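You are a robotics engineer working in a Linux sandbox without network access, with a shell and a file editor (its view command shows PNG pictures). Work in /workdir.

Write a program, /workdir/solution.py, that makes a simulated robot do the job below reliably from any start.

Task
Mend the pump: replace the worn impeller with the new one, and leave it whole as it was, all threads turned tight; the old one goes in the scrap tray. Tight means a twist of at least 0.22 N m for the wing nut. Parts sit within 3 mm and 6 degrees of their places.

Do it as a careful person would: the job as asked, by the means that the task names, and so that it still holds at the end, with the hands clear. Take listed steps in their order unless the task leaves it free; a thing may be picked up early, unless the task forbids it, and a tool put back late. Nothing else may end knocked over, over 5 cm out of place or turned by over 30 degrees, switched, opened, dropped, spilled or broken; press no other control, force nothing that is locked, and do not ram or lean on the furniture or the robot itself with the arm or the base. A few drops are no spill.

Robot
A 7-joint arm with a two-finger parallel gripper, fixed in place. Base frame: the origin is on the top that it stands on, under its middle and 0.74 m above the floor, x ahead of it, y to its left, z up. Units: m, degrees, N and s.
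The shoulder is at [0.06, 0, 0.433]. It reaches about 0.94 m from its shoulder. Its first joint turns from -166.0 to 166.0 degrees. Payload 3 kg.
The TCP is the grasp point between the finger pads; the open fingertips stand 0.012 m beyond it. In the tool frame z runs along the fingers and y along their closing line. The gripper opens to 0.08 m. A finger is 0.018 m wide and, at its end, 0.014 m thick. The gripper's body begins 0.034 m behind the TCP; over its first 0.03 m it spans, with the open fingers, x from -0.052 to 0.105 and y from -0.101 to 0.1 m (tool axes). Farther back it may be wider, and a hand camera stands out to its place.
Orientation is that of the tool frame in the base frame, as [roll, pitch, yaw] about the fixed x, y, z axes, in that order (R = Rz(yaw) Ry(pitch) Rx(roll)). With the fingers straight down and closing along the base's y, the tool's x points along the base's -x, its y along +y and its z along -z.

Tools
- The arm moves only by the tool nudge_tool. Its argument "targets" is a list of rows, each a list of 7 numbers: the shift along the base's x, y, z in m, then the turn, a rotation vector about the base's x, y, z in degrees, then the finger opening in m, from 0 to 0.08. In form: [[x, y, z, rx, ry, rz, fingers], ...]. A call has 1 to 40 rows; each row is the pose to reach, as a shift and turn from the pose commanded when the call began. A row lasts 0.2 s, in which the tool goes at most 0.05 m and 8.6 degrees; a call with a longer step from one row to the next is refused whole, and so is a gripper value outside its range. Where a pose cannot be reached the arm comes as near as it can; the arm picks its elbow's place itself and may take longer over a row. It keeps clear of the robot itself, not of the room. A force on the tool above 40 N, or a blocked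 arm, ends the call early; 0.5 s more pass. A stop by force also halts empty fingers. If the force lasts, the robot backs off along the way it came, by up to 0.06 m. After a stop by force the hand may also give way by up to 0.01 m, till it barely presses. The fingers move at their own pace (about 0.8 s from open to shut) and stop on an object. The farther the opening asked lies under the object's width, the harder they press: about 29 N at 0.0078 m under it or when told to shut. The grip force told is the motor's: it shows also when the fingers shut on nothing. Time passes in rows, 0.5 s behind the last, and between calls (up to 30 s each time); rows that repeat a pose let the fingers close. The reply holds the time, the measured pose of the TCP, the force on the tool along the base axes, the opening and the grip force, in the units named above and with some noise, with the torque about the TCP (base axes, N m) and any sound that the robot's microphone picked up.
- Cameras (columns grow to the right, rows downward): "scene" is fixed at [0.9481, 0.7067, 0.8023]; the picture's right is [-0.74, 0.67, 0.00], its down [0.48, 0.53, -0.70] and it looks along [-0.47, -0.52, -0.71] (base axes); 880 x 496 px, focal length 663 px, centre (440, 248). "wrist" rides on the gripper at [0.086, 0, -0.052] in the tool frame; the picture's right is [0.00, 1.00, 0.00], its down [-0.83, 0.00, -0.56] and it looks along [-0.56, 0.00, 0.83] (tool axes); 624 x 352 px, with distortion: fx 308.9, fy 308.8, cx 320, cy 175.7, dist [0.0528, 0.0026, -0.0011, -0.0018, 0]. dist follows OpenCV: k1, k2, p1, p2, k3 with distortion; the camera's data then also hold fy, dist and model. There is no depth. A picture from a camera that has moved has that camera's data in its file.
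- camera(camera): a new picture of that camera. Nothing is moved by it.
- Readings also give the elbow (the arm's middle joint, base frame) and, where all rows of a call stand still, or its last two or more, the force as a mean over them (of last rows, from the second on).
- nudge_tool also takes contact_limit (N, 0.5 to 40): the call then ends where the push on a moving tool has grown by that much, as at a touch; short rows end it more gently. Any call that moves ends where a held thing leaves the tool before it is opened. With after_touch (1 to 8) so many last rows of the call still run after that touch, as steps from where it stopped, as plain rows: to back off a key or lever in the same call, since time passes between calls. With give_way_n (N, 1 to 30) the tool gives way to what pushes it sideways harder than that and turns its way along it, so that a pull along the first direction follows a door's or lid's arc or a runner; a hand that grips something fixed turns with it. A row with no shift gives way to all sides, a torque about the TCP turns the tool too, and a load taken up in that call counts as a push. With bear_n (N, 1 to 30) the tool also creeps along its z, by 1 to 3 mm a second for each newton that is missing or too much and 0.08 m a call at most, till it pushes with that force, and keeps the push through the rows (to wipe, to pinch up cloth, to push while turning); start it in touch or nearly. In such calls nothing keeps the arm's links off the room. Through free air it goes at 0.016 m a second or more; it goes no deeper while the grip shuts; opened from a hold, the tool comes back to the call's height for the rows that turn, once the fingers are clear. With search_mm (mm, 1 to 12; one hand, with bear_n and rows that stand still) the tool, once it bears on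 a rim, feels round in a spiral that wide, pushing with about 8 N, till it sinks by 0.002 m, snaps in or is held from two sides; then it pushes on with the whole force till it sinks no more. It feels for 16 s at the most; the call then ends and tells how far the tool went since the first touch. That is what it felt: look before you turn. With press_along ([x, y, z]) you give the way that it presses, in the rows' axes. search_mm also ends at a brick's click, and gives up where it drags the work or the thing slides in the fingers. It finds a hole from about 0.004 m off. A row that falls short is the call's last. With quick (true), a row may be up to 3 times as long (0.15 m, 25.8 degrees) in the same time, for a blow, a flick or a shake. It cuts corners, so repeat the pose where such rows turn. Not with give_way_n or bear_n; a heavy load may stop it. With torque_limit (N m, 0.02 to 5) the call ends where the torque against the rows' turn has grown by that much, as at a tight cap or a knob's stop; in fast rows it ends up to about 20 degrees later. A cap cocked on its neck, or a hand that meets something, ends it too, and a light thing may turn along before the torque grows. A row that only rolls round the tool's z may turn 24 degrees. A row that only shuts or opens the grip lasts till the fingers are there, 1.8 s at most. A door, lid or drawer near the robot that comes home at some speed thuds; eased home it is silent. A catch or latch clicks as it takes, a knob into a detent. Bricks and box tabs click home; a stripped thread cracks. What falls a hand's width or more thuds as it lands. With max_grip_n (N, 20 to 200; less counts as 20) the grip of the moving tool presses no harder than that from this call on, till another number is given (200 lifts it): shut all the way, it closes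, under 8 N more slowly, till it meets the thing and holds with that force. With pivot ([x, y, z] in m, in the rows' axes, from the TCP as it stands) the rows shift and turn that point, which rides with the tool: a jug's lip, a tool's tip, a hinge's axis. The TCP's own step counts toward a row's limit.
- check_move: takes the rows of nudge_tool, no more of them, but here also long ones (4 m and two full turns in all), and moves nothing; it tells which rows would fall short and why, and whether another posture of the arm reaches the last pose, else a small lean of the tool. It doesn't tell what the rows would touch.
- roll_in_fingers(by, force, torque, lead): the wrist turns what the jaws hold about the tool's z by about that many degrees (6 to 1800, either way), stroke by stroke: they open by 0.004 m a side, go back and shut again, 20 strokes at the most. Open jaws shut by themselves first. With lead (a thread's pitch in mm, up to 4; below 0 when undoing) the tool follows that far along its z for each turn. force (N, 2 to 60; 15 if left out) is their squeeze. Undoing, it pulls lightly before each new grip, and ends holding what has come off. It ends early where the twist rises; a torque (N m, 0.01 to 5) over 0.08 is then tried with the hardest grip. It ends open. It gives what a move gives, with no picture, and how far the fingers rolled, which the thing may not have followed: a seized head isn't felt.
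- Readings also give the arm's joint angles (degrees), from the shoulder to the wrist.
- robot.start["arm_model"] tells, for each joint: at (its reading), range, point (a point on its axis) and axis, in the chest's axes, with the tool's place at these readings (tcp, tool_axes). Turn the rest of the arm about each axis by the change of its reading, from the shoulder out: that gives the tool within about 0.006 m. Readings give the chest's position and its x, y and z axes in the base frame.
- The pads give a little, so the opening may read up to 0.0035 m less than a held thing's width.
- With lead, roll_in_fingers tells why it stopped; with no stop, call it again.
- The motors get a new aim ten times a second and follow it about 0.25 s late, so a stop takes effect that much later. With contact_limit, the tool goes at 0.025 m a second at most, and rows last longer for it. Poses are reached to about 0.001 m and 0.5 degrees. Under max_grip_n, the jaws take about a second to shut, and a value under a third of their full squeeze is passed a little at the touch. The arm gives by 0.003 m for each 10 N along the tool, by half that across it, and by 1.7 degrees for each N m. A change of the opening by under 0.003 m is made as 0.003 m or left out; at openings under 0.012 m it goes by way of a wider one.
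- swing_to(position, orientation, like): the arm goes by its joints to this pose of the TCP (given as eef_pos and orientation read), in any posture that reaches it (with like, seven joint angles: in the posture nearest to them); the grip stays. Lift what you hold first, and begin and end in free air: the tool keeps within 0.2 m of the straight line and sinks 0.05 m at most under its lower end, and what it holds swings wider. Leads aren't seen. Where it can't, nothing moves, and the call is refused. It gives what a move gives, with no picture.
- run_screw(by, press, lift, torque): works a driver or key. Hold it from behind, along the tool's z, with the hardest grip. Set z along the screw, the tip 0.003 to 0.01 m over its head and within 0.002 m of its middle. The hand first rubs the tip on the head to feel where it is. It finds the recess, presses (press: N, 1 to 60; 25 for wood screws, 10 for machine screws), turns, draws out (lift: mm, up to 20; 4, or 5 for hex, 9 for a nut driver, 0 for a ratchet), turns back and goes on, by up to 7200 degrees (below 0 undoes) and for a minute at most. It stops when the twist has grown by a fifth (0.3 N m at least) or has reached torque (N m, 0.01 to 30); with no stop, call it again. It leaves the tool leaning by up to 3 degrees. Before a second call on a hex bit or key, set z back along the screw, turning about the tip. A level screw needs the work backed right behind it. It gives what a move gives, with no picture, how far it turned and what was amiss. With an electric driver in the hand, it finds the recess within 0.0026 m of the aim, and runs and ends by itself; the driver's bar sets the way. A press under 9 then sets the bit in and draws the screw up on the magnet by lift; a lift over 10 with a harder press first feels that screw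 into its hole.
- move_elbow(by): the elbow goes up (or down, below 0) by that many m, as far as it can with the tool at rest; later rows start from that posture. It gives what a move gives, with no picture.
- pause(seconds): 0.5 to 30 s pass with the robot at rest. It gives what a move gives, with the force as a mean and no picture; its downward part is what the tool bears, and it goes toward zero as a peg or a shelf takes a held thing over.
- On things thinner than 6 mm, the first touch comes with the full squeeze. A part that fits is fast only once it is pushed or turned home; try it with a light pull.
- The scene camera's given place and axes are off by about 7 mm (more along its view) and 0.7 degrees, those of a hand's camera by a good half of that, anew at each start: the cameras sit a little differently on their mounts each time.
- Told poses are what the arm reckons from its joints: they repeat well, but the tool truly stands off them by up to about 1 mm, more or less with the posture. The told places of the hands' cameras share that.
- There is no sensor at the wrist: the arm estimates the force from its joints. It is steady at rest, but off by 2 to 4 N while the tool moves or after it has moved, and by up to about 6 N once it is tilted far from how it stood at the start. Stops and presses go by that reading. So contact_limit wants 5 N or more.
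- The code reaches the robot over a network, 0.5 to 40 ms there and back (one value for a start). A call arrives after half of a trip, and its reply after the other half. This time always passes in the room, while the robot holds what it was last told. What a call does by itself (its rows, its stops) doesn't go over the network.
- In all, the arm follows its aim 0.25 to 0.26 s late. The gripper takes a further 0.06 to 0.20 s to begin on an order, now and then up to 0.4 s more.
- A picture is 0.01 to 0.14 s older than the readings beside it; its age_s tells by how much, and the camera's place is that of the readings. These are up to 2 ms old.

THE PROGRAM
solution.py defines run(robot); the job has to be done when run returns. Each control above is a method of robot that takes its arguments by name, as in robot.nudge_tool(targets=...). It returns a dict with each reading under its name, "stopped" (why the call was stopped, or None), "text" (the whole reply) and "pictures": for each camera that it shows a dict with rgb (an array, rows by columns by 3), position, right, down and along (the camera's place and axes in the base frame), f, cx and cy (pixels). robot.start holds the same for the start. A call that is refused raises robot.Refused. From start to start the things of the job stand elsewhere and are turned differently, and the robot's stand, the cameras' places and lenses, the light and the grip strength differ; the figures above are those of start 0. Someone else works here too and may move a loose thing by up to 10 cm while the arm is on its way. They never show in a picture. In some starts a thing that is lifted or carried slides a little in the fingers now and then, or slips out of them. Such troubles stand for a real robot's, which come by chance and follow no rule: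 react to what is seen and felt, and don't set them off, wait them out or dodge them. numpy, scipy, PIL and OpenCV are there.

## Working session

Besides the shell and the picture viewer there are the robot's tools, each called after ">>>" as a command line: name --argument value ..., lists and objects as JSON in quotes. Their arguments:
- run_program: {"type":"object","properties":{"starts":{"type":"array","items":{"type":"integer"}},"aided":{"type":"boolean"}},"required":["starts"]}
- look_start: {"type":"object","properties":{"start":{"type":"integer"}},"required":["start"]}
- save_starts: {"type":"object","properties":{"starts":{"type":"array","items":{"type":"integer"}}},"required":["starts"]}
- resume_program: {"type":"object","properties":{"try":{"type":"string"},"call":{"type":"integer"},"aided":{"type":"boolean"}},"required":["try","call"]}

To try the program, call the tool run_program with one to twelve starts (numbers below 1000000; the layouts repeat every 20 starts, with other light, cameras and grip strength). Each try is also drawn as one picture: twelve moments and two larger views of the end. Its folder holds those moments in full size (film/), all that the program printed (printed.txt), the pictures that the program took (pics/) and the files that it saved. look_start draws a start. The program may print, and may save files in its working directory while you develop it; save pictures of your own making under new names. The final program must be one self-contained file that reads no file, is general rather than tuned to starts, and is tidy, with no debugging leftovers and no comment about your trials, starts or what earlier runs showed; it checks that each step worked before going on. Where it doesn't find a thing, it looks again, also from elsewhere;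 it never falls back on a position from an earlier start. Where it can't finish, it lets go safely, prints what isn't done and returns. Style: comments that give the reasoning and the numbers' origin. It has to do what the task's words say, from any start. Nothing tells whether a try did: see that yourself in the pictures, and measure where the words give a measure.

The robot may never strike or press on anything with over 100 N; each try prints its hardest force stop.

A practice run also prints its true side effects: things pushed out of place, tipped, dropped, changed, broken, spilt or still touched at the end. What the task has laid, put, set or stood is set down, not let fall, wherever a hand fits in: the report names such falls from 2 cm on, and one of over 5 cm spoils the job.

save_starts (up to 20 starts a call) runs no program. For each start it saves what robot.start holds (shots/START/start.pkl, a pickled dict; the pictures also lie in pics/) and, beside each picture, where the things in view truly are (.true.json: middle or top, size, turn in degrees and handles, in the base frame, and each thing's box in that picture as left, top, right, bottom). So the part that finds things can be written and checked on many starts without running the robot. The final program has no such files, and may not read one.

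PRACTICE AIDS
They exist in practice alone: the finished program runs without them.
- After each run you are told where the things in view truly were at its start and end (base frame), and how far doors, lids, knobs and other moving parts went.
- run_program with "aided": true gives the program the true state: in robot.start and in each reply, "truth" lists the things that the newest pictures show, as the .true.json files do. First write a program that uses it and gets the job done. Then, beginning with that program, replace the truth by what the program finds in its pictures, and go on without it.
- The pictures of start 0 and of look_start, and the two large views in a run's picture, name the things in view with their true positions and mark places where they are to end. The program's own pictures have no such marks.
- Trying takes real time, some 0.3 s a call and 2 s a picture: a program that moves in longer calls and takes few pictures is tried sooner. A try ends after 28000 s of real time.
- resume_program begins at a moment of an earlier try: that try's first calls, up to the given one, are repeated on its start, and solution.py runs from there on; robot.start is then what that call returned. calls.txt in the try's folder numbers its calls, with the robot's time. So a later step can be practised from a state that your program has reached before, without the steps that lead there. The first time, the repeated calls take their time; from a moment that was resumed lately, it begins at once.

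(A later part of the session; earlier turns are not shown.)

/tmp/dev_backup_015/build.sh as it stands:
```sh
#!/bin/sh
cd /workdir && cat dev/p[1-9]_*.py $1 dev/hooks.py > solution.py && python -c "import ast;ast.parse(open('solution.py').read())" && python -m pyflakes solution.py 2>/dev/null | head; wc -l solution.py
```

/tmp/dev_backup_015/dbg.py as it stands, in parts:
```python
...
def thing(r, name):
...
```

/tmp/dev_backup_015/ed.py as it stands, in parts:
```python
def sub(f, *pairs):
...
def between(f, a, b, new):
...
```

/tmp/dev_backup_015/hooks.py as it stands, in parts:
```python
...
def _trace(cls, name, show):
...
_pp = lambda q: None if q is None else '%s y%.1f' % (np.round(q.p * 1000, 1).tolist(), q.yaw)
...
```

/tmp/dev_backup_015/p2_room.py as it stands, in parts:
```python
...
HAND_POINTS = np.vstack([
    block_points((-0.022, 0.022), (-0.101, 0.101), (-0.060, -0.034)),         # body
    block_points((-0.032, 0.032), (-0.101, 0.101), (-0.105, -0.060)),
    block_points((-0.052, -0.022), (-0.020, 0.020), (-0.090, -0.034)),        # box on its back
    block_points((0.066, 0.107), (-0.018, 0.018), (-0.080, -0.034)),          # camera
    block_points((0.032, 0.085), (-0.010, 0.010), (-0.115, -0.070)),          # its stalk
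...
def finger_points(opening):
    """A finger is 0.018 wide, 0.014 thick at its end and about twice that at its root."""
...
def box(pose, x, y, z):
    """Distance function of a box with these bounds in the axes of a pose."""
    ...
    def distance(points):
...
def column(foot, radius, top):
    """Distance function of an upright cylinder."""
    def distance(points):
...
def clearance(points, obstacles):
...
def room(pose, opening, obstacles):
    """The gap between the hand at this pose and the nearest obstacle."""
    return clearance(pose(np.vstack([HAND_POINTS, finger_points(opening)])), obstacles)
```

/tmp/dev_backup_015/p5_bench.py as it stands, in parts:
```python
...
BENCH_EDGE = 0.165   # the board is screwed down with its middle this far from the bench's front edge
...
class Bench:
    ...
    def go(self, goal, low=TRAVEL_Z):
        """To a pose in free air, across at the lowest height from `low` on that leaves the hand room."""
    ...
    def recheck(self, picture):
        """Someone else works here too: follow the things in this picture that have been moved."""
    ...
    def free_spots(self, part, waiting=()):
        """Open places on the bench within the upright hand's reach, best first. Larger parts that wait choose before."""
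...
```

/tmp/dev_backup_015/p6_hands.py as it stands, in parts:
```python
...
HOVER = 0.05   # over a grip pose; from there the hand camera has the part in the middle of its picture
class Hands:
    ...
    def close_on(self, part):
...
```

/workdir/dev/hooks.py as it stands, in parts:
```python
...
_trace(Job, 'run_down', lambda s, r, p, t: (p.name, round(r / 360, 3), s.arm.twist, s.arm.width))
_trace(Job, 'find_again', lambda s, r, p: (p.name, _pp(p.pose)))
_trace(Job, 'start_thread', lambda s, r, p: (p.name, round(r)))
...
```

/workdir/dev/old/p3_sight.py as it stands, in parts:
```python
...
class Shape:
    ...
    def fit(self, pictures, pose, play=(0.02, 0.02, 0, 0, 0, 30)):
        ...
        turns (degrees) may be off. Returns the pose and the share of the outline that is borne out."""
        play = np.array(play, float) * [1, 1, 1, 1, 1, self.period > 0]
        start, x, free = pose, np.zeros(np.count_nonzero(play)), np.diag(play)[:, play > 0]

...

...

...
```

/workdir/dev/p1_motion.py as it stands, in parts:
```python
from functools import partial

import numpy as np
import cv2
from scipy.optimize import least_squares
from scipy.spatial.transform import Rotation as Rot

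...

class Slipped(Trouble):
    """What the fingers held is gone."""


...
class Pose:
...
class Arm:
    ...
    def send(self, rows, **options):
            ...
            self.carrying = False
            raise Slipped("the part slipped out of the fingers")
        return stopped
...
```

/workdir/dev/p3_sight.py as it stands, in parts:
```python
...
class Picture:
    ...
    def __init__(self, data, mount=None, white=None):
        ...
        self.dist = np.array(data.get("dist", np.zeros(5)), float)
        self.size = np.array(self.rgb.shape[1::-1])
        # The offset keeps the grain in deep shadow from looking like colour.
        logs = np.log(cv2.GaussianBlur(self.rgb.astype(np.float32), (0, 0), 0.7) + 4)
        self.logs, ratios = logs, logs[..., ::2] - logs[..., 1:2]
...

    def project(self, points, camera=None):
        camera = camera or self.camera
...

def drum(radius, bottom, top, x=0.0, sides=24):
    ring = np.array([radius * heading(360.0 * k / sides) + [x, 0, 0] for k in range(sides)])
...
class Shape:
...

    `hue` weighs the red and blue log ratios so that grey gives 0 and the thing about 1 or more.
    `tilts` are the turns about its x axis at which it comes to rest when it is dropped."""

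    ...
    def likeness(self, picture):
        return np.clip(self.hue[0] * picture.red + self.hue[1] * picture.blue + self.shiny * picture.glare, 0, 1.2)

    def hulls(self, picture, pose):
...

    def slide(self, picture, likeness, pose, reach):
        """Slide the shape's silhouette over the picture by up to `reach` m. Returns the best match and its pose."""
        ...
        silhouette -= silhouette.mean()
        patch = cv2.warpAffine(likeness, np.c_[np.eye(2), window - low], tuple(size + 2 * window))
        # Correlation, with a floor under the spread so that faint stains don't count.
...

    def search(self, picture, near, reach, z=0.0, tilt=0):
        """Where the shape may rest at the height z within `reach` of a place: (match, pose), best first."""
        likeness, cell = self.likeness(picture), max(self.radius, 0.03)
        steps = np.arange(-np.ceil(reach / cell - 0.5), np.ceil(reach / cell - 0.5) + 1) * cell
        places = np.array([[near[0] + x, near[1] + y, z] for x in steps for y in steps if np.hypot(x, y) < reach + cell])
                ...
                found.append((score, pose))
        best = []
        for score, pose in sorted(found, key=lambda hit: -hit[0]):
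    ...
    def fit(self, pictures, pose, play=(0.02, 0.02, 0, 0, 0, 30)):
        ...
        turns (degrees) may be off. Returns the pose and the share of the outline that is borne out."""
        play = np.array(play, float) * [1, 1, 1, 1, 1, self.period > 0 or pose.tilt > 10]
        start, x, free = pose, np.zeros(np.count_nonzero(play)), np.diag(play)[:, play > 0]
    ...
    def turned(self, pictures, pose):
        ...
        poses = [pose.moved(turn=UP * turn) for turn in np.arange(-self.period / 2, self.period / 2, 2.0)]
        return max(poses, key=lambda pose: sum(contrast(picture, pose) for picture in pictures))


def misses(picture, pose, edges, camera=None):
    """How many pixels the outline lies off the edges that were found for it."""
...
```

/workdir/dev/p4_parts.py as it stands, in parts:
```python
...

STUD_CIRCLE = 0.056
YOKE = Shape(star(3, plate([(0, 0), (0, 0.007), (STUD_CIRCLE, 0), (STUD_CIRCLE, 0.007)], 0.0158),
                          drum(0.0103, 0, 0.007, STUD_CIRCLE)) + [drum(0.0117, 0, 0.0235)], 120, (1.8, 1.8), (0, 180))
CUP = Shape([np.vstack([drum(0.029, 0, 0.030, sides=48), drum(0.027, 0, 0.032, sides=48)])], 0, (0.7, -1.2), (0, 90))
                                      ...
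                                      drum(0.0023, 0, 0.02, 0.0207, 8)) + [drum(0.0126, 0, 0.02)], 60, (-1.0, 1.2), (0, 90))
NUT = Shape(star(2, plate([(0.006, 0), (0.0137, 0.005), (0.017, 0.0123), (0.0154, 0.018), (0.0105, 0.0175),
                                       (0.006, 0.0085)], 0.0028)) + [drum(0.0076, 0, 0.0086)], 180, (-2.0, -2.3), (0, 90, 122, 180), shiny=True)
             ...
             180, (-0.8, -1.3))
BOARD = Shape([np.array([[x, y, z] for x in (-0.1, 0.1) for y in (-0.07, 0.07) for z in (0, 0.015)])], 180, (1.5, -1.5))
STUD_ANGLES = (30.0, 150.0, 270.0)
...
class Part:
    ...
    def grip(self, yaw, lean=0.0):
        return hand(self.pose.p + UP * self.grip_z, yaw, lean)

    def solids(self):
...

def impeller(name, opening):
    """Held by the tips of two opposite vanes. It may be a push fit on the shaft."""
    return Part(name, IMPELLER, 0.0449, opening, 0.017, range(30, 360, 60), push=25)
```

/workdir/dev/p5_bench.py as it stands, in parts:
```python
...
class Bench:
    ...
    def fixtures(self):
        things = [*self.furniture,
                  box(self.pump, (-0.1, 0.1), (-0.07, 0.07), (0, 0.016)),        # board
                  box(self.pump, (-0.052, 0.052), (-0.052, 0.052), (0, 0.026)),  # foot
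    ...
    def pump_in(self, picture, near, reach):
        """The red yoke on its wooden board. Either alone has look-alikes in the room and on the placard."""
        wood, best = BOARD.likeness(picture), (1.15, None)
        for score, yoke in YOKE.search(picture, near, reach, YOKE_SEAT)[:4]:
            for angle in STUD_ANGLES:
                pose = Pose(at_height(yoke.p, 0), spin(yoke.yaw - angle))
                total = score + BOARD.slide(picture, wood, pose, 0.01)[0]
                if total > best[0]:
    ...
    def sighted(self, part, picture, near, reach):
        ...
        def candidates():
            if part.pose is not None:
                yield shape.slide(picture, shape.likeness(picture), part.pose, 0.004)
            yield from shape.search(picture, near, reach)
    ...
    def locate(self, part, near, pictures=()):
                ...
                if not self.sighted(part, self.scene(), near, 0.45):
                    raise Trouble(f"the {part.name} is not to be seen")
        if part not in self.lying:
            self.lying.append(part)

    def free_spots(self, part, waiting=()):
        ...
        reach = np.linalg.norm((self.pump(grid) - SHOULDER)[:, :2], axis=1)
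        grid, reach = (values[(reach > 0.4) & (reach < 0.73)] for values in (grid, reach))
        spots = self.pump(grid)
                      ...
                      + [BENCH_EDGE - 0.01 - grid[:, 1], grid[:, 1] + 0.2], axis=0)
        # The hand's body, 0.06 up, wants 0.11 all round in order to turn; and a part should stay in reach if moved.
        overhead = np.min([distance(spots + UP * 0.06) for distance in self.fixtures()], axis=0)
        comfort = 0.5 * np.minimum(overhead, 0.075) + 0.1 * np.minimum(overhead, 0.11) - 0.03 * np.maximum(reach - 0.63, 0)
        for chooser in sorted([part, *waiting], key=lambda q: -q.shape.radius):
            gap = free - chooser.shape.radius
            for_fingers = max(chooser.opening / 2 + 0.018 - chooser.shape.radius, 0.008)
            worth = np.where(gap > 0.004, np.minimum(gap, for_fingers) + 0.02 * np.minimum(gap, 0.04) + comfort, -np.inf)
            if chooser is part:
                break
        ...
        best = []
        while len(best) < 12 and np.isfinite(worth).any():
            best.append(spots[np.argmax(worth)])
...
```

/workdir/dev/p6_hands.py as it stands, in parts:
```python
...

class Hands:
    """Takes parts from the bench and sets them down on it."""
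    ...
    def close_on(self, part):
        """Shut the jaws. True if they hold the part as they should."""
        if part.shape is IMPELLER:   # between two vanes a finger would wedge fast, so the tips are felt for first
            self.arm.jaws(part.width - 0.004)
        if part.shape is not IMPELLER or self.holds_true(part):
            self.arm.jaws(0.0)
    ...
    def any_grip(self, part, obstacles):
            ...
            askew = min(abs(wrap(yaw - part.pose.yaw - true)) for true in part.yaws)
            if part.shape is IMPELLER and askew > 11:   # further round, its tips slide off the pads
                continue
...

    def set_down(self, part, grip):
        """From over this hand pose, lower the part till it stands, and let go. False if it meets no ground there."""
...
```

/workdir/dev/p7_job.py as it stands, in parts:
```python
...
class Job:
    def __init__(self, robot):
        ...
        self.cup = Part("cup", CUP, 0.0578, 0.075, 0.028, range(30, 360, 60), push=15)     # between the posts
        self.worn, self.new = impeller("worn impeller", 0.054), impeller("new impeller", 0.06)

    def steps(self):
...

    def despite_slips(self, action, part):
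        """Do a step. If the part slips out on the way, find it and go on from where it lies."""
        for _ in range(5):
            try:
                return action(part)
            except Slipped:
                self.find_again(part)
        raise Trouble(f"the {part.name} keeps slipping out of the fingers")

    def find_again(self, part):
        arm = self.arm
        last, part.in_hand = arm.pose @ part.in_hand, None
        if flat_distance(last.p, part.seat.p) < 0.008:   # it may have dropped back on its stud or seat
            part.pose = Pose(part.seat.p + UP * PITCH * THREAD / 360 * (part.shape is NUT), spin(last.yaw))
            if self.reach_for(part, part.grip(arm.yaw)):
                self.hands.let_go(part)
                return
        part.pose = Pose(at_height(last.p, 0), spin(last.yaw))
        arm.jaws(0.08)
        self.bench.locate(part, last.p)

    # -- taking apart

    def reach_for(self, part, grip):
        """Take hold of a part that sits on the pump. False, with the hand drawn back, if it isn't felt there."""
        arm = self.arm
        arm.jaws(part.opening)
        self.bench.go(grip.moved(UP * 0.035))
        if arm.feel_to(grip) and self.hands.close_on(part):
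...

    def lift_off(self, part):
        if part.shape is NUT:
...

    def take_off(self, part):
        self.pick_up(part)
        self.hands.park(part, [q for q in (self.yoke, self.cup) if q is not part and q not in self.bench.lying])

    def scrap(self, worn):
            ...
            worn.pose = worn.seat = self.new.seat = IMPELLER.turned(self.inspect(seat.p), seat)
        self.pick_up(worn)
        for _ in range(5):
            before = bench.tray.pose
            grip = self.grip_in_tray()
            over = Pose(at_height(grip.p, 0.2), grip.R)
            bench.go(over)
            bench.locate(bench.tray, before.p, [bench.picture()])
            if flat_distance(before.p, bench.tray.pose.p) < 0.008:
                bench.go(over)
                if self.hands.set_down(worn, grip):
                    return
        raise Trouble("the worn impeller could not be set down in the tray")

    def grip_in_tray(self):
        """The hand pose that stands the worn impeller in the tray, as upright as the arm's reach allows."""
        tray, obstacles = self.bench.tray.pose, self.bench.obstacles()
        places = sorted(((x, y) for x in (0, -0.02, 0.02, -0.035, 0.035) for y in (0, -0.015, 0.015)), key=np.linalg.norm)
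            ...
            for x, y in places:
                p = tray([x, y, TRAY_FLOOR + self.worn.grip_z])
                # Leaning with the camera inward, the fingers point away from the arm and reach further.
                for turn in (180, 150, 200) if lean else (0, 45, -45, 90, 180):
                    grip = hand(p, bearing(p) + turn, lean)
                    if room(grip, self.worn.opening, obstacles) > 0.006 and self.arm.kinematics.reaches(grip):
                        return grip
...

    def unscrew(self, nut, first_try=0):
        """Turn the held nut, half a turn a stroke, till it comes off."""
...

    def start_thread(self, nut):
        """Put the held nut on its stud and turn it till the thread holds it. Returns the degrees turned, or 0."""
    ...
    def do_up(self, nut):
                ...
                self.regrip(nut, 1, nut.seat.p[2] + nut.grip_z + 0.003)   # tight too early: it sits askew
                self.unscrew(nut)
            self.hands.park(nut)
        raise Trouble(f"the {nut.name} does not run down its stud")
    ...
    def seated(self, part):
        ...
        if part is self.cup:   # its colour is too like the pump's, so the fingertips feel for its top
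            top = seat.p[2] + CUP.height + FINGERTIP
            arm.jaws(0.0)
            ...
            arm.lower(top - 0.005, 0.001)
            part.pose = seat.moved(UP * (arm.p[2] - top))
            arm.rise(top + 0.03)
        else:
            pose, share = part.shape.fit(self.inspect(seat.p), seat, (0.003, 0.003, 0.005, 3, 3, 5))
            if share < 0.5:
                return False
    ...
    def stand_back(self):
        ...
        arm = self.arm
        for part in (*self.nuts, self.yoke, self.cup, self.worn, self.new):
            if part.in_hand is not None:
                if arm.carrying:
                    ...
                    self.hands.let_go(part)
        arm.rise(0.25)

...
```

```bash
cd /workdir/dev; python - <<'E'
exec(open('ed.py').read())
sub('p1_motion.py',
("from functools import partial\n","from functools import cached_property, partial\n"),
("import least_squares\n","import least_squares, minimize\n"),
('''class Slipped(Trouble):
    """What the fingers held is gone."""
''','''class Lost(Trouble):
    """A part has slipped out of the fingers, or does not stand where it was put."""
'''),
('raise Slipped(','raise Lost('))
sub('p2_room.py',
('''    """The gap between the hand at this pose and the nearest obstacle."""
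    return clearance(pose(np.vstack([HAND_POINTS, finger_points(opening)])), obstacles)
''','''    """The gap between the hand at this pose and the nearest obstacle, or between its body and the bench."""
    body = pose(HAND_POINTS)
    return min(clearance(np.vstack([body, pose(finger_points(opening))]), obstacles), body[:, 2].min())
'''))
sub('p3_sight.py',
('''    def project(self, points, camera=None):''','''    @cached_property
    def grain(self):
        """The direction of the edges as (cos, sin) of its doubled angle, fading out where there is no edge."""
        across, down = cv2.Sobel(self.logs, -1, 1, 0) / 8, cv2.Sobel(self.logs, -1, 0, 1) / 8
        xx, yy, xy = (across * across).mean(-1), (down * down).mean(-1), (across * down).mean(-1)
        return cv2.GaussianBlur(np.dstack([xx - yy, 2 * xy]) / (xx + yy + 0.03 ** 2)[..., None], (0, 0), 0.8)

    def project(self, points, camera=None):'''),
('''        self.size = np.array(self.rgb.shape[1::-1])
''','''        self.size = np.array(self.rgb.shape[1::-1])
        self.likeness = {}   # by shape
'''),
('''        return np.clip(self.hue[0] * picture.red + self.hue[1] * picture.blue + self.shiny * picture.glare, 0, 1.2)
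''','''        if self not in picture.likeness:
            colour = self.hue[0] * picture.red + self.hue[1] * picture.blue if self.hue else np.ones_like(picture.red)
            picture.likeness[self] = np.clip(colour + self.shiny * picture.glare, 0, 1.2)
        return picture.likeness[self]
'''),
('''gives 0 and the thing about 1 or more.
''','''gives 0 and the thing about 1 or more; a grey one has none.
'''),
('''    def slide(self, picture, likeness, pose, reach):''','''    def slide(self, picture, pose, reach):'''),
("cv2.warpAffine(likeness, ","cv2.warpAffine(self.likeness(picture), "),
('''    def search(self, picture, near, reach, z=0.0, tilt=0):
        """Where the shape may rest at the height z within `reach` of a place: (match, pose), best first."""
        likeness, cell = self.likeness(picture), max(self.radius, 0.03)
''','''    def coloured(self, picture, place, cell):
        """Whether the shape's colour shows in the square of this size about a place."""
        steps = np.linspace(-0.6 * cell, 0.6 * cell, int(cell / 0.002))
        pixels = picture.project(place + np.array([[[x, y, self.height / 2] for x in steps] for y in steps]))
        return np.sum((sample(self.likeness(picture), pixels) > 0.5) & picture.shows(pixels)) >= 4

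    def yaws(self, tilt=0):
        """Turns to try: from one to the next the rim moves by about 0.004 m."""
        period = 360 if tilt % 180 else self.period
        return np.arange(0, period, np.clip(0.25 / self.radius, 6, 15)) if period else [0.0]

    def search(self, picture, near, reach, z=0.0):
        """Where the shape may stand at the height z within `reach` of a place: (match, pose), best first."""
        cell, found = max(self.radius, 0.03), []
'''))
between('p3_sight.py','        steps = np.arange(-np.ceil(reach / cell','        best = []','''        for place in squares(at_height(near, z), reach, cell):
            if self.coloured(picture, place, cell):
                score, pose = max((self.slide(picture, Pose(place, spin(yaw)), 0.7 * cell) for yaw in self.yaws()),
                                  key=lambda hit: hit[0])
                if score > 0.4 and flat_distance(pose.p, near) < reach:
                    found.append((score, pose))
''')
sub('p3_sight.py',
('''def drum(radius''','''def squares(middle, reach, cell):
    """The middles of the level squares that cover a circle."""
    count = np.ceil(reach / cell - 0.5)
    steps = np.arange(-count, count + 1) * cell
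    return [middle + [x, y, 0] for x in steps for y in steps if np.hypot(x, y) < reach + cell]


def drum(radius'''),
("self.period > 0 or pose.tilt > 10]","self.period > 0]"),
('''def misses(picture''','''    def agreement(self, pictures, pose, shifts=np.zeros((1, 3))):
        """For each shift of the pose: the share of the outline that runs along edges with the shape's colour
        inside, whatever lies behind it. The two best pictures count, as it may be hidden in a third."""
        middle, shares = self.middle(pose), []
        for picture in pictures:
            points, normals = (values[::1 + len(values) // 200] for values in self.outline(picture, pose))
            if len(points) < 20:
                shares.append(np.zeros(len(shifts)))
                continue
            pixels = picture.project(pose(points)) + (picture.project(middle + shifts) - picture.project(middle))[:, None]
            (x, y), grain = normals.T, sample(picture.grain, pixels)
            inside = np.minimum(2 * sample(self.likeness(picture), pixels - 1.5 * normals), 1) * picture.shows(pixels)
            shares.append(np.mean(inside * (grain[..., 0] * (x * x - y * y) + grain[..., 1] * 2 * x * y), axis=1))
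        return np.sort(shares, axis=0)[-2:].mean(0)

    def scan(self, pictures, place, cell, tilt):
        """The best agreement, and its pose, for the shape resting with this tilt in the square about a place."""
        steps = np.arange(-cell / 2, cell / 2 + 1e-4, 0.0017)
        shifts = np.array([[x, y, 0] for x in steps for y in steps])
        poses = [self.resting(place, yaw, tilt) for yaw in self.yaws(tilt)]
        scores = np.array([self.agreement(pictures, pose, shifts) for pose in poses])
        turn, shift = np.unravel_index(np.argmax(scores), scores.shape)
        return scores.max(), poses[turn].moved(shifts[shift])

    def settle(self, pictures, pose):
        """The best agreement near a pose, and its pose: the thing may lean on something."""
        def posed(x):   # in m at the middle and at the rim
            turned = pose.moved(turn=np.degrees(x[3:] / self.radius))
            return turned.moved(self.middle(pose) - self.middle(turned) + x[:3])

        best = minimize(lambda x: -self.agreement(pictures, posed(x))[0], np.zeros(6), method="Nelder-Mead",
                        options={"initial_simplex": 0.004 * np.eye(7, 6, -1), "maxfev": 300})
        return -best.fun, posed(best.x)


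def misses(picture'''))
s=open('p3_sight.py').read().replace("for picture in pictures))\n\n\n    def agreement","for picture in pictures))\n\n    def agreement"); open('p3_sight.py','w').write(s)
sub('p4_parts.py',
("NUT = Shape(",'''# The worn one is as grey as the bench; only the edges of its top face tell it.
WORN_IMPELLER = Shape([np.maximum(piece, [-1, -1, 0.0195]) for piece in IMPELLER.pieces] + [drum(0.001, 0, 0.02)], 60, None)
NUT = Shape('''),
("for z in (0, 0.015)]","for z in (0, BOARD_TOP)]"),
("STUD_CIRCLE = 0.056\n","STUD_CIRCLE = 0.056\nBOARD_TOP = 0.018\n"),
('''def impeller(name, opening):''','''def impeller(name, shape, opening):'''),
("Part(name, IMPELLER, 0.0449","Part(name, shape, 0.0449"),
('''        return hand(self.pose.p + UP * self.grip_z, yaw, lean)
''','''        return hand(self.pose(UP * self.grip_z), yaw, lean)

    @property
    def has_vanes(self):
        return self.shape in (IMPELLER, WORN_IMPELLER)
'''))
sub('p5_bench.py',
("(-0.07, 0.07), (0, 0.016)),        # board","(-0.07, 0.07), (0, BOARD_TOP)),    # board"),
('''        wood, best = BOARD.likeness(picture), (1.15, None)
''','''        best = (1.15, None)
'''),
("BOARD.slide(picture, wood, pose","BOARD.slide(picture, pose"),
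("shape.slide(picture, shape.likeness(picture), part.pose","shape.slide(picture, part.pose"),
('''                    raise Trouble(f"the {part.name} is not to be seen")
        if part not in self.lying:
            self.lying.append(part)
''','''                    raise Lost(f"the {part.name} is not to be seen")
        if part not in self.lying:
            self.lying.append(part)

    # -- finding what has fallen

    def views(self, place):
        """Pictures of a place from up to three sides."""
        pictures, obstacles, target = [], self.obstacles(), at_height(place, 0.03)
        for turn in (-20, 70, 160):
            poses = (view(target, far, bearing(place) + turn, lean) for far in (0.27, 0.36, 0.44) for lean in (8, 25, -12))
            pose = next((q for q in poses if self.arm.kinematics.reaches(q) and room(q, 0.08, obstacles) > 0.015), None)
            if pose:
                self.go(pose, pose.p[2])
                pictures.append(self.picture())
        return pictures

    def levels(self, part, place):
        """The heights at which a part may rest in the square about a place."""
        x, y, _ = np.abs(self.pump.inverse()(place))
        on_pump = (CUP_SEAT, part.seat.p[2], part.seat.p[2] + (0.006 if part.shape is NUT else 0.016))
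        return [0.0] * int(x > 0.075 or y > 0.045) + [BOARD_TOP] * int(x < 0.125 and y < 0.095) + [
            z for z in on_pump if np.hypot(x, y) < 0.085]

    def fallen_in(self, pictures, part, near, others):
        """How the part lies within 0.125 of a place, by these pictures, or None."""
        shape, cell, hits = part.shape, 0.05, []
        taken = self.furniture + [solid for other in others for solid in other.solids()]
        for square in squares(near, 0.1, cell):
            for place in (at_height(square, z) for z in self.levels(part, square)):
                if sum(shape.coloured(picture, place, cell) for picture in pictures) > 1:
                    hits += [shape.scan(pictures, place, cell, tilt) for tilt in shape.tilts]
        hits = [hit for hit in hits if clearance(shape.middle(hit[1]), taken) > 0.003]
        # The parts give about 0.6, clutter up to 0.35. Most land upright, and flat unless it fits clearly better.
        best = (0.42, None)
        for _, pose in sorted(hits, key=lambda hit: -hit[0])[:6]:
            score, leaning = shape.settle(pictures, pose)
            flat = shape.resting(at_height(shape.middle(leaning), pose(shape.corners)[:, 2].min()), leaning.yaw, pose.tilt)
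            for hit in ((score, leaning), (shape.agreement(pictures, flat)[0] + 0.06, flat)):
                best = max(best, (hit[0] + 0.06 * (pose.tilt < 1), hit[1]), key=lambda hit: hit[0])
        return best[1]

    def find_fallen(self, part, near, others):
        """Bring the pose of a dropped part up to date. It may have rolled, so the search widens."""
        self.arm.jaws(0.08)
        for place in sorted(squares(at_height(near, 0), 0.2, 0.2), key=lambda p: flat_distance(p, near)):
            if self.pump.inverse()(place)[1] < BENCH_EDGE + 0.05 and flat_distance(place, SHOULDER) > 0.2:
                pictures = self.views(place)
                for picture in pictures:
                    self.recheck(picture)
                pose = self.fallen_in(pictures, part, place, others) if len(pictures) > 1 else None
                if pose:
                    part.pose = pose
                    return
        raise Trouble(f"the {part.name} has fallen and is not to be seen")

    # -- free places

    def taken(self, part):
        """What a part that is set down has to keep off."""
        return self.obstacles(without=part) + [box(self.tray.pose, (-0.075, 0.075), (-0.055, 0.055), (0, 0.03))]
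'''))
between('p5_bench.py','        grid, reach = (values','        # The hand\'s body, 0.06 up','''        grid, reach = (values[(reach > 0.38) & (reach < 0.75)] for values in (grid, reach))
        spots = self.pump(grid)
        things = self.taken(part) + [column(other.pose.p, YOKE.radius, 0.03) for other in self.lying if other.shape is YOKE]
        free = np.min([distance(spots + UP * 0.003) for distance in things]
                      + [BENCH_EDGE - 0.01 - grid[:, 1], grid[:, 1] + 0.2], axis=0)
''')
sub('p5_bench.py',
('''        comfort = 0.5 * np.minimum(overhead, 0.075) + 0.1 * np.minimum(overhead, 0.11) - 0.03 * np.maximum(reach - 0.63, 0)
''','''        comfort = (0.5 * np.minimum(overhead, 0.075) + 0.1 * np.minimum(overhead, 0.11)
                   - 0.03 * np.maximum(reach - 0.63, 0) - 0.02 * ((reach < 0.4) | (reach > 0.73)))
'''),
('''            worth = np.where(gap > 0.004, np.minimum(gap, for_fingers) + 0.02 * np.minimum(gap, 0.04) + comfort, -np.inf)
''','''            worth = np.minimum(gap, for_fingers) + 0.02 * np.minimum(gap, 0.04) + comfort - 0.1 * (gap < 0.004)
            worth[free < min(chooser.shape.radius, 0.03)] = -np.inf   # at need the yoke's arms go between things
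'''),
("while len(best) < 12 and","while len(best) < 20 and"))
E
python - <<'E'
exec(open('/workdir/dev/ed.py').read())
sub('p6_hands.py',
('''        if part.shape is IMPELLER:   # between''','''        if part.has_vanes:   # between'''),
("if part.shape is not IMPELLER or self.holds_true(part):","if not part.has_vanes or self.holds_true(part):"),
("if part.shape is IMPELLER and askew > 11:","if part.has_vanes and askew > 11:"))
between('p6_hands.py','    def set_down(self',None,'''    def righting_grip(self, part, obstacles):
        """For a part that has fallen over: the grip across its axis, with the lean to set it down at, that
        turns it furthest toward upright."""
        axis, floor = part.pose.R[:, 2], part.pose(part.shape.corners)[:, 2].min()
        yaws = part.pose.yaw + (np.arange(0, 360, 20) if part.shape is CUP else np.array([-90, 90]))
        rated = []
        for yaw in yaws[np.abs([heading(yaw + 90) @ axis for yaw in yaws]) < 0.3]:
            for lean in range(-32, 57, 8):
                dip = FINGERTIP * np.cos(np.radians(lean)) + 0.009 * abs(np.sin(np.radians(lean)))
                middle = part.shape.middle(part.pose) + UP * 0.01 * (part.shape is CUP and axis[2] < -0.5)
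                grip = hand(at_height(middle, max(middle[2], floor + dip + 0.001)), yaw, lean)
                if self.untried(grip) and room(grip, part.opening, obstacles) > 0 and self.reaches(grip):
                    in_hand = grip.inverse() @ part.pose
                    for then in range(-32, 57, 4):
                        down = standing(hand(np.zeros(3), yaw, then), in_hand(part.shape.corners))
                        if down(HAND_POINTS)[:, 2].min() > 0.004:
                            rated.append((max((down @ in_hand).tilt, 10) + 0.05 * (abs(lean) + abs(then)), grip, then))
        return min(rated, key=lambda hit: hit[0])[1:] if rated else (None, None)

    def grab(self, part):
        """Take hold of a fallen part as it lies. Returns the lean to set it down at, or None if the jaws missed it."""
        arm, obstacles = self.arm, self.bench.obstacles(without=part)
        (grip, lean), opening = self.righting_grip(part, obstacles) if part.pose.tilt > 40 else (None, None), part.opening
        if grip is None:
            grip, opening = self.any_grip(part, obstacles)
            lean = hand_lean(grip)
        arm.jaws(opening)
        self.bench.go(grip.moved(UP * HOVER))
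        if arm.feel_to(grip) or arm.miss(grip) < 0.006:
            self.close_on(part)
            if arm.opening == 0 and arm.width > 0.002:
                arm.carrying = True
                return lean
        part.in_hand = None
        self.failed.append(grip)
        arm.jaws(opening)
        arm.rise(grip.p[2] + HOVER)
        return None

    def feel_top(self, part):
        """How much higher than its pose says the shut fingertips find the middle of a part's top."""
        arm = self.arm
        top = part.pose.p + UP * (part.shape.height + FINGERTIP)
        arm.jaws(0.0)
        if flat_distance(arm.p, top) > 0.003:
            self.bench.go(hand(top + UP * HOVER, bearing(top) + 45))
        arm.line(arm.at_height(top[2] + 0.016))
        arm.lower(top[2] - 0.01, 0.001)
        higher = arm.p[2] - top[2]
        arm.rise(top[2] + 0.03)
        return higher

    def set_down(self, part, grip, slack=0.0):
        """From over this hand pose, lower the part till it stands, and let go. False if it meets no ground there."""
        arm = self.arm
        arm.line(grip.moved(UP * (0.018 + slack)))
        # It may have slid down in the fingers by some millimetres; a higher touch is on some other thing.
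        if not arm.lower(grip.p[2] - 0.007 - slack) or arm.p[2] > grip.p[2] + 0.011 + slack:
            return False
        self.let_go(part)
        return True

    def has_room(self, part, grip):
        """Whether the held part keeps clear of other things with the hand at this pose."""
        points = np.vstack([part.shape.corners * [share, share, 1] for share in (1, 0.6, 0.3)])
        return clearance((grip @ part.in_hand)(points), self.bench.taken(part)) > 0.003

    def parking(self, part, waiting, lean):
        """The hand pose that sets the held part down where the upright hand can take it again, best from many sides."""
        arm, obstacles = self.arm, self.bench.obstacles()
        best = (0, None)
        for spot in self.bench.free_spots(part, waiting):
            rated = []
            for yaw in bearing(spot) + np.arange(-90, 200, 15):
                grip = standing(hand(spot, yaw, lean), part.in_hand(part.shape.corners))
                upright = hand(spot + UP * part.grip_z, yaw)
                gap = min(room(q, part.opening, obstacles) for q in (grip, upright))
                if gap > 0.003 and self.has_room(part, grip) and self.reaches(upright) and self.reaches(grip):
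                    rated.append((min(gap, 0.015) - 1e-6 * abs(wrist_turn(grip) - wrist_turn(arm.pose)), grip))
            if len(rated) > best[0]:
                best = (len(rated), max(rated, key=lambda hit: hit[0])[1])
            if best[0] >= 12:
                break
        if best[1] is None:
            raise Trouble(f"there is no room for the {part.name} on the bench")
        return best[1]

    def park(self, part, waiting=(), lean=None):
        """Set the held part down at a free place on the bench, with this lean or the one that the hand has."""
        bench = self.bench
        lean = hand_lean(self.arm.pose) if lean is None else lean
        for attempt in range(5):
            grip = self.parking(part, waiting, lean)
            gap = room(grip, part.opening, bench.obstacles())
            bench.go(Pose(at_height(grip.p, TRAVEL_Z), grip.R))
            bench.recheck(bench.picture())
            if not self.has_room(part, grip) or room(grip, part.opening, bench.obstacles()) < min(gap, 0.01) - 0.003:
                continue   # something has been moved there meanwhile
            if self.set_down(part, grip, 0.005 * attempt):
                part.pose = Pose(at_height(part.pose.p, 0), spin(part.pose.yaw))
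                bench.lying.append(part)
                return
            if attempt:   # not for a part that sits otherwise in the fingers, then, but for something unseen
                bench.furniture.append(column(grip.p, 0.02, 0.03))
        raise Trouble(f"the {part.name} could not be set down")
''')
sub('p6_hands.py',('''class Hands:''','''def standing(grip, held, floor=0.0):
    """The hand pose raised or lowered till the lowest of these points (tool axes), or a fingertip, meets the floor."""
    return grip.moved(UP * (floor - grip(np.vstack([held, finger_points(0.0)]))[:, 2].min()))


class Hands:'''))
between('p7_job.py','    def despite_slips','    # -- taking apart','''    def despite_slips(self, action, part):
        """Do a step. If the part is lost on the way, find it and go on from where it lies."""
        for _ in range(8):
            try:
                return action(part)
            except Lost:
                self.find_again(part)
        raise Trouble(f"the {part.name} keeps getting lost")

    def find_again(self, part):
        arm, bench = self.arm, self.bench
        last, part.in_hand = arm.pose @ part.in_hand if part.in_hand else part.pose, None
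        if part in bench.lying:
            bench.lying.remove(part)
        elif part.shape in (NUT, CUP) and flat_distance(last.p, part.seat.p) < 0.06:
            # It may have dropped back on its stud or seat, where it is felt better than seen.
            part.pose = Pose(part.seat.p + UP * PITCH * THREAD / 360 * (part.shape is NUT), spin(last.yaw))
            if self.reach_for(part, self.grips_on_pump(part)[0]):
                self.hands.let_go(part)
                return
        bench.find_fallen(part, last.p, [other for other in (*self.parts, bench.tray) if other.pose and other is not part])
        if part is self.cup and part.pose.tilt < 40 and self.hands.feel_top(part) < -0.008:   # its mouth is up
            part.pose = part.pose @ Pose(UP * CUP.height, np.diag([1.0, -1.0, -1.0]))
        if part is not self.worn and part.pose.tilt < 8 and part.pose.p[2] < 0.003:
            part.pose = Pose(at_height(part.pose.p, 0), spin(part.pose.yaw))
            bench.lying.append(part)

''')
between('p7_job.py','    def lift_off(self','    def take_off(self','''    def grips_on_pump(self, part):
        if part.shape is NUT:
            return [part.grip(bearing(part.pose.p) + self.stroke_start(part.pose.p, part.pose.yaw, 1))] * 2
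        return sorted((part.grip(part.pose.yaw + yaw) for yaw in part.yaws), key=lambda q: abs(wrist_turn(q) - 45))[:3]

    def lift_off(self, part):
        if not any(self.reach_for(part, grip) for grip in self.grips_on_pump(part)):
            raise Lost(f"the fingers do not get hold of the {part.name}")
        if part.shape is NUT:
            self.unscrew(part, part.pose is part.seat)
        else:
            self.draw_off(part)
        if part is self.yoke:
            self.bench.clamped = False

    def pick_up(self, part):
        """Get the part into the fingers from wherever it is. One that has fallen is first stood up on the bench."""
        hands = self.hands
        hands.failed = []
        for _ in range(8):
            if part in self.bench.lying:
                return hands.take(part)
            if flat_distance(part.pose.p, part.seat.p) < 0.008 and part.pose.tilt < 25:
                return self.lift_off(part)
            lean = hands.grab(part)
            if lean is not None:
                if part is self.worn:
                    return None
                hands.park(part, self.large_ones_on_pump(part), lean)
            self.find_again(part)
        raise Trouble(f"the {part.name} has fallen and can't be stood up")

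    def large_ones_on_pump(self, but):
        return [part for part in (self.yoke, self.cup) if part is not but and part not in self.bench.lying]

''')
sub('p7_job.py',
("self.hands.park(part, [q for q in (self.yoke, self.cup) if q is not part and q not in self.bench.lying])","self.hands.park(part, self.large_ones_on_pump(part))"),
('''impeller("worn impeller", 0.054), impeller("new impeller", 0.06)
''','''impeller("worn impeller", WORN_IMPELLER, 0.054), impeller("new impeller", IMPELLER, 0.06)
        self.parts = (*self.nuts, self.yoke, self.cup, self.worn, self.new)
'''),
('''        self.pick_up(worn)
        for _ in range(5):
            before = bench.tray.pose
            grip = self.grip_in_tray()
''','''        self.pick_up(worn)
        self.put_in_tray(worn)

    def put_in_tray(self, part):
        bench = self.bench
        for attempt in range(5):
            before = bench.tray.pose
            grip = self.grip_in_tray(part)
'''),
('''                if self.hands.set_down(worn, grip):
                    return
        raise Trouble("the worn impeller could not be set down in the tray")

    def grip_in_tray(self):
        """The hand pose that stands the worn impeller in the tray, as upright as the arm's reach allows."""
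''','''                if self.hands.set_down(part, grip, 0.005 * attempt):
                    return
        raise Trouble(f"the {part.name} could not be set down in the tray")

    def grip_in_tray(self, part):
        """The hand pose that stands the held part in the tray, as upright as the arm's reach allows."""
        held = part.in_hand((IMPELLER if part.has_vanes else part.shape).corners)
'''),
('''                p = tray([x, y, TRAY_FLOOR + self.worn.grip_z])
''','''                p = tray([x, y, 0])
'''),
('''                    grip = hand(p, bearing(p) + turn, lean)
                    if room(grip, self.worn.opening''','''                    grip = standing(hand(p, bearing(p) + turn, lean), held, TRAY_FLOOR)
                    if room(grip, part.opening'''),
('''                self.unscrew(nut)
''','''                self.unscrew(nut, False)
'''))
between('p7_job.py','    def unscrew(self','    def start_thread','''    def unscrew(self, nut, tight):
        """Turn the held nut, half a turn a stroke, till it comes off. One that merely lies on the thread's start
        jams if it is turned back, so each stroke that may be the last is preceded by a pull."""
        arm = self.arm
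        for stroke in range(30):
            may_be_off = not tight or stroke > 9
            if may_be_off and self.lifts():
                return self.draw_off(nut)
            if arm.roll(STROKE[1] - wrist_turn(arm.pose), PITCH, **({"torque_limit": 0.6} if may_be_off else {})):
                arm.roll(-10, PITCH)
            if may_be_off and self.lifts():
                return self.draw_off(nut)
            self.regrip(nut, 1, min(arm.aim.p[2], nut.seat.p[2] + nut.grip_z + PITCH * THREAD / 360))
        raise Trouble(f"the {nut.name} does not come off")

''')
between('p7_job.py','            top = seat.p[2] + CUP.height','        else:\n            pose, share','''            part.pose = seat
            part.pose = seat.moved(UP * self.hands.feel_top(part))
''')
between('p7_job.py','        for part in (*self.nuts, self.yoke, self.cup, self.worn, self.new):\n            if part.in_hand','        arm.rise(0.25)','''        for part in self.parts:
            if part.in_hand and not arm.carrying:
                self.hands.let_go(part)
            elif part.in_hand:
                try:
                    self.hands.park(part)
                except Trouble:
                    if arm.carrying:
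                        self.put_in_tray(part)
''')
sub('hooks.py',('except Slipped','except Lost'),("_trace(Job, 'find_again', lambda s, r, p: (p.name, _pp(p.pose)))","_trace(Job, 'find_again', lambda s, r, p: (p.name, _pp(p.pose), round(p.pose.tilt), p in s.bench.lying))\n_trace(Hands, 'grab', lambda s, r, p: (p.name, r))"))
E
./build.sh; grep -n "Slipped" p*.py; sed -n '/def scrap/,/def put_in/p' p7_job.py
```

```text
1712 solution.py
    def scrap(self, worn):
        bench = self.bench
        if worn.pose is None:
            # The new one goes on the shaft's flats as the worn one comes off them.
            seat = bench.pump @ Pose(UP * IMPELLER_SEAT)
            worn.pose = worn.seat = self.new.seat = IMPELLER.turned(self.inspect(seat.p), seat)
        self.pick_up(worn)
        self.put_in_tray(worn)

    def put_in_tray(self, part):
```

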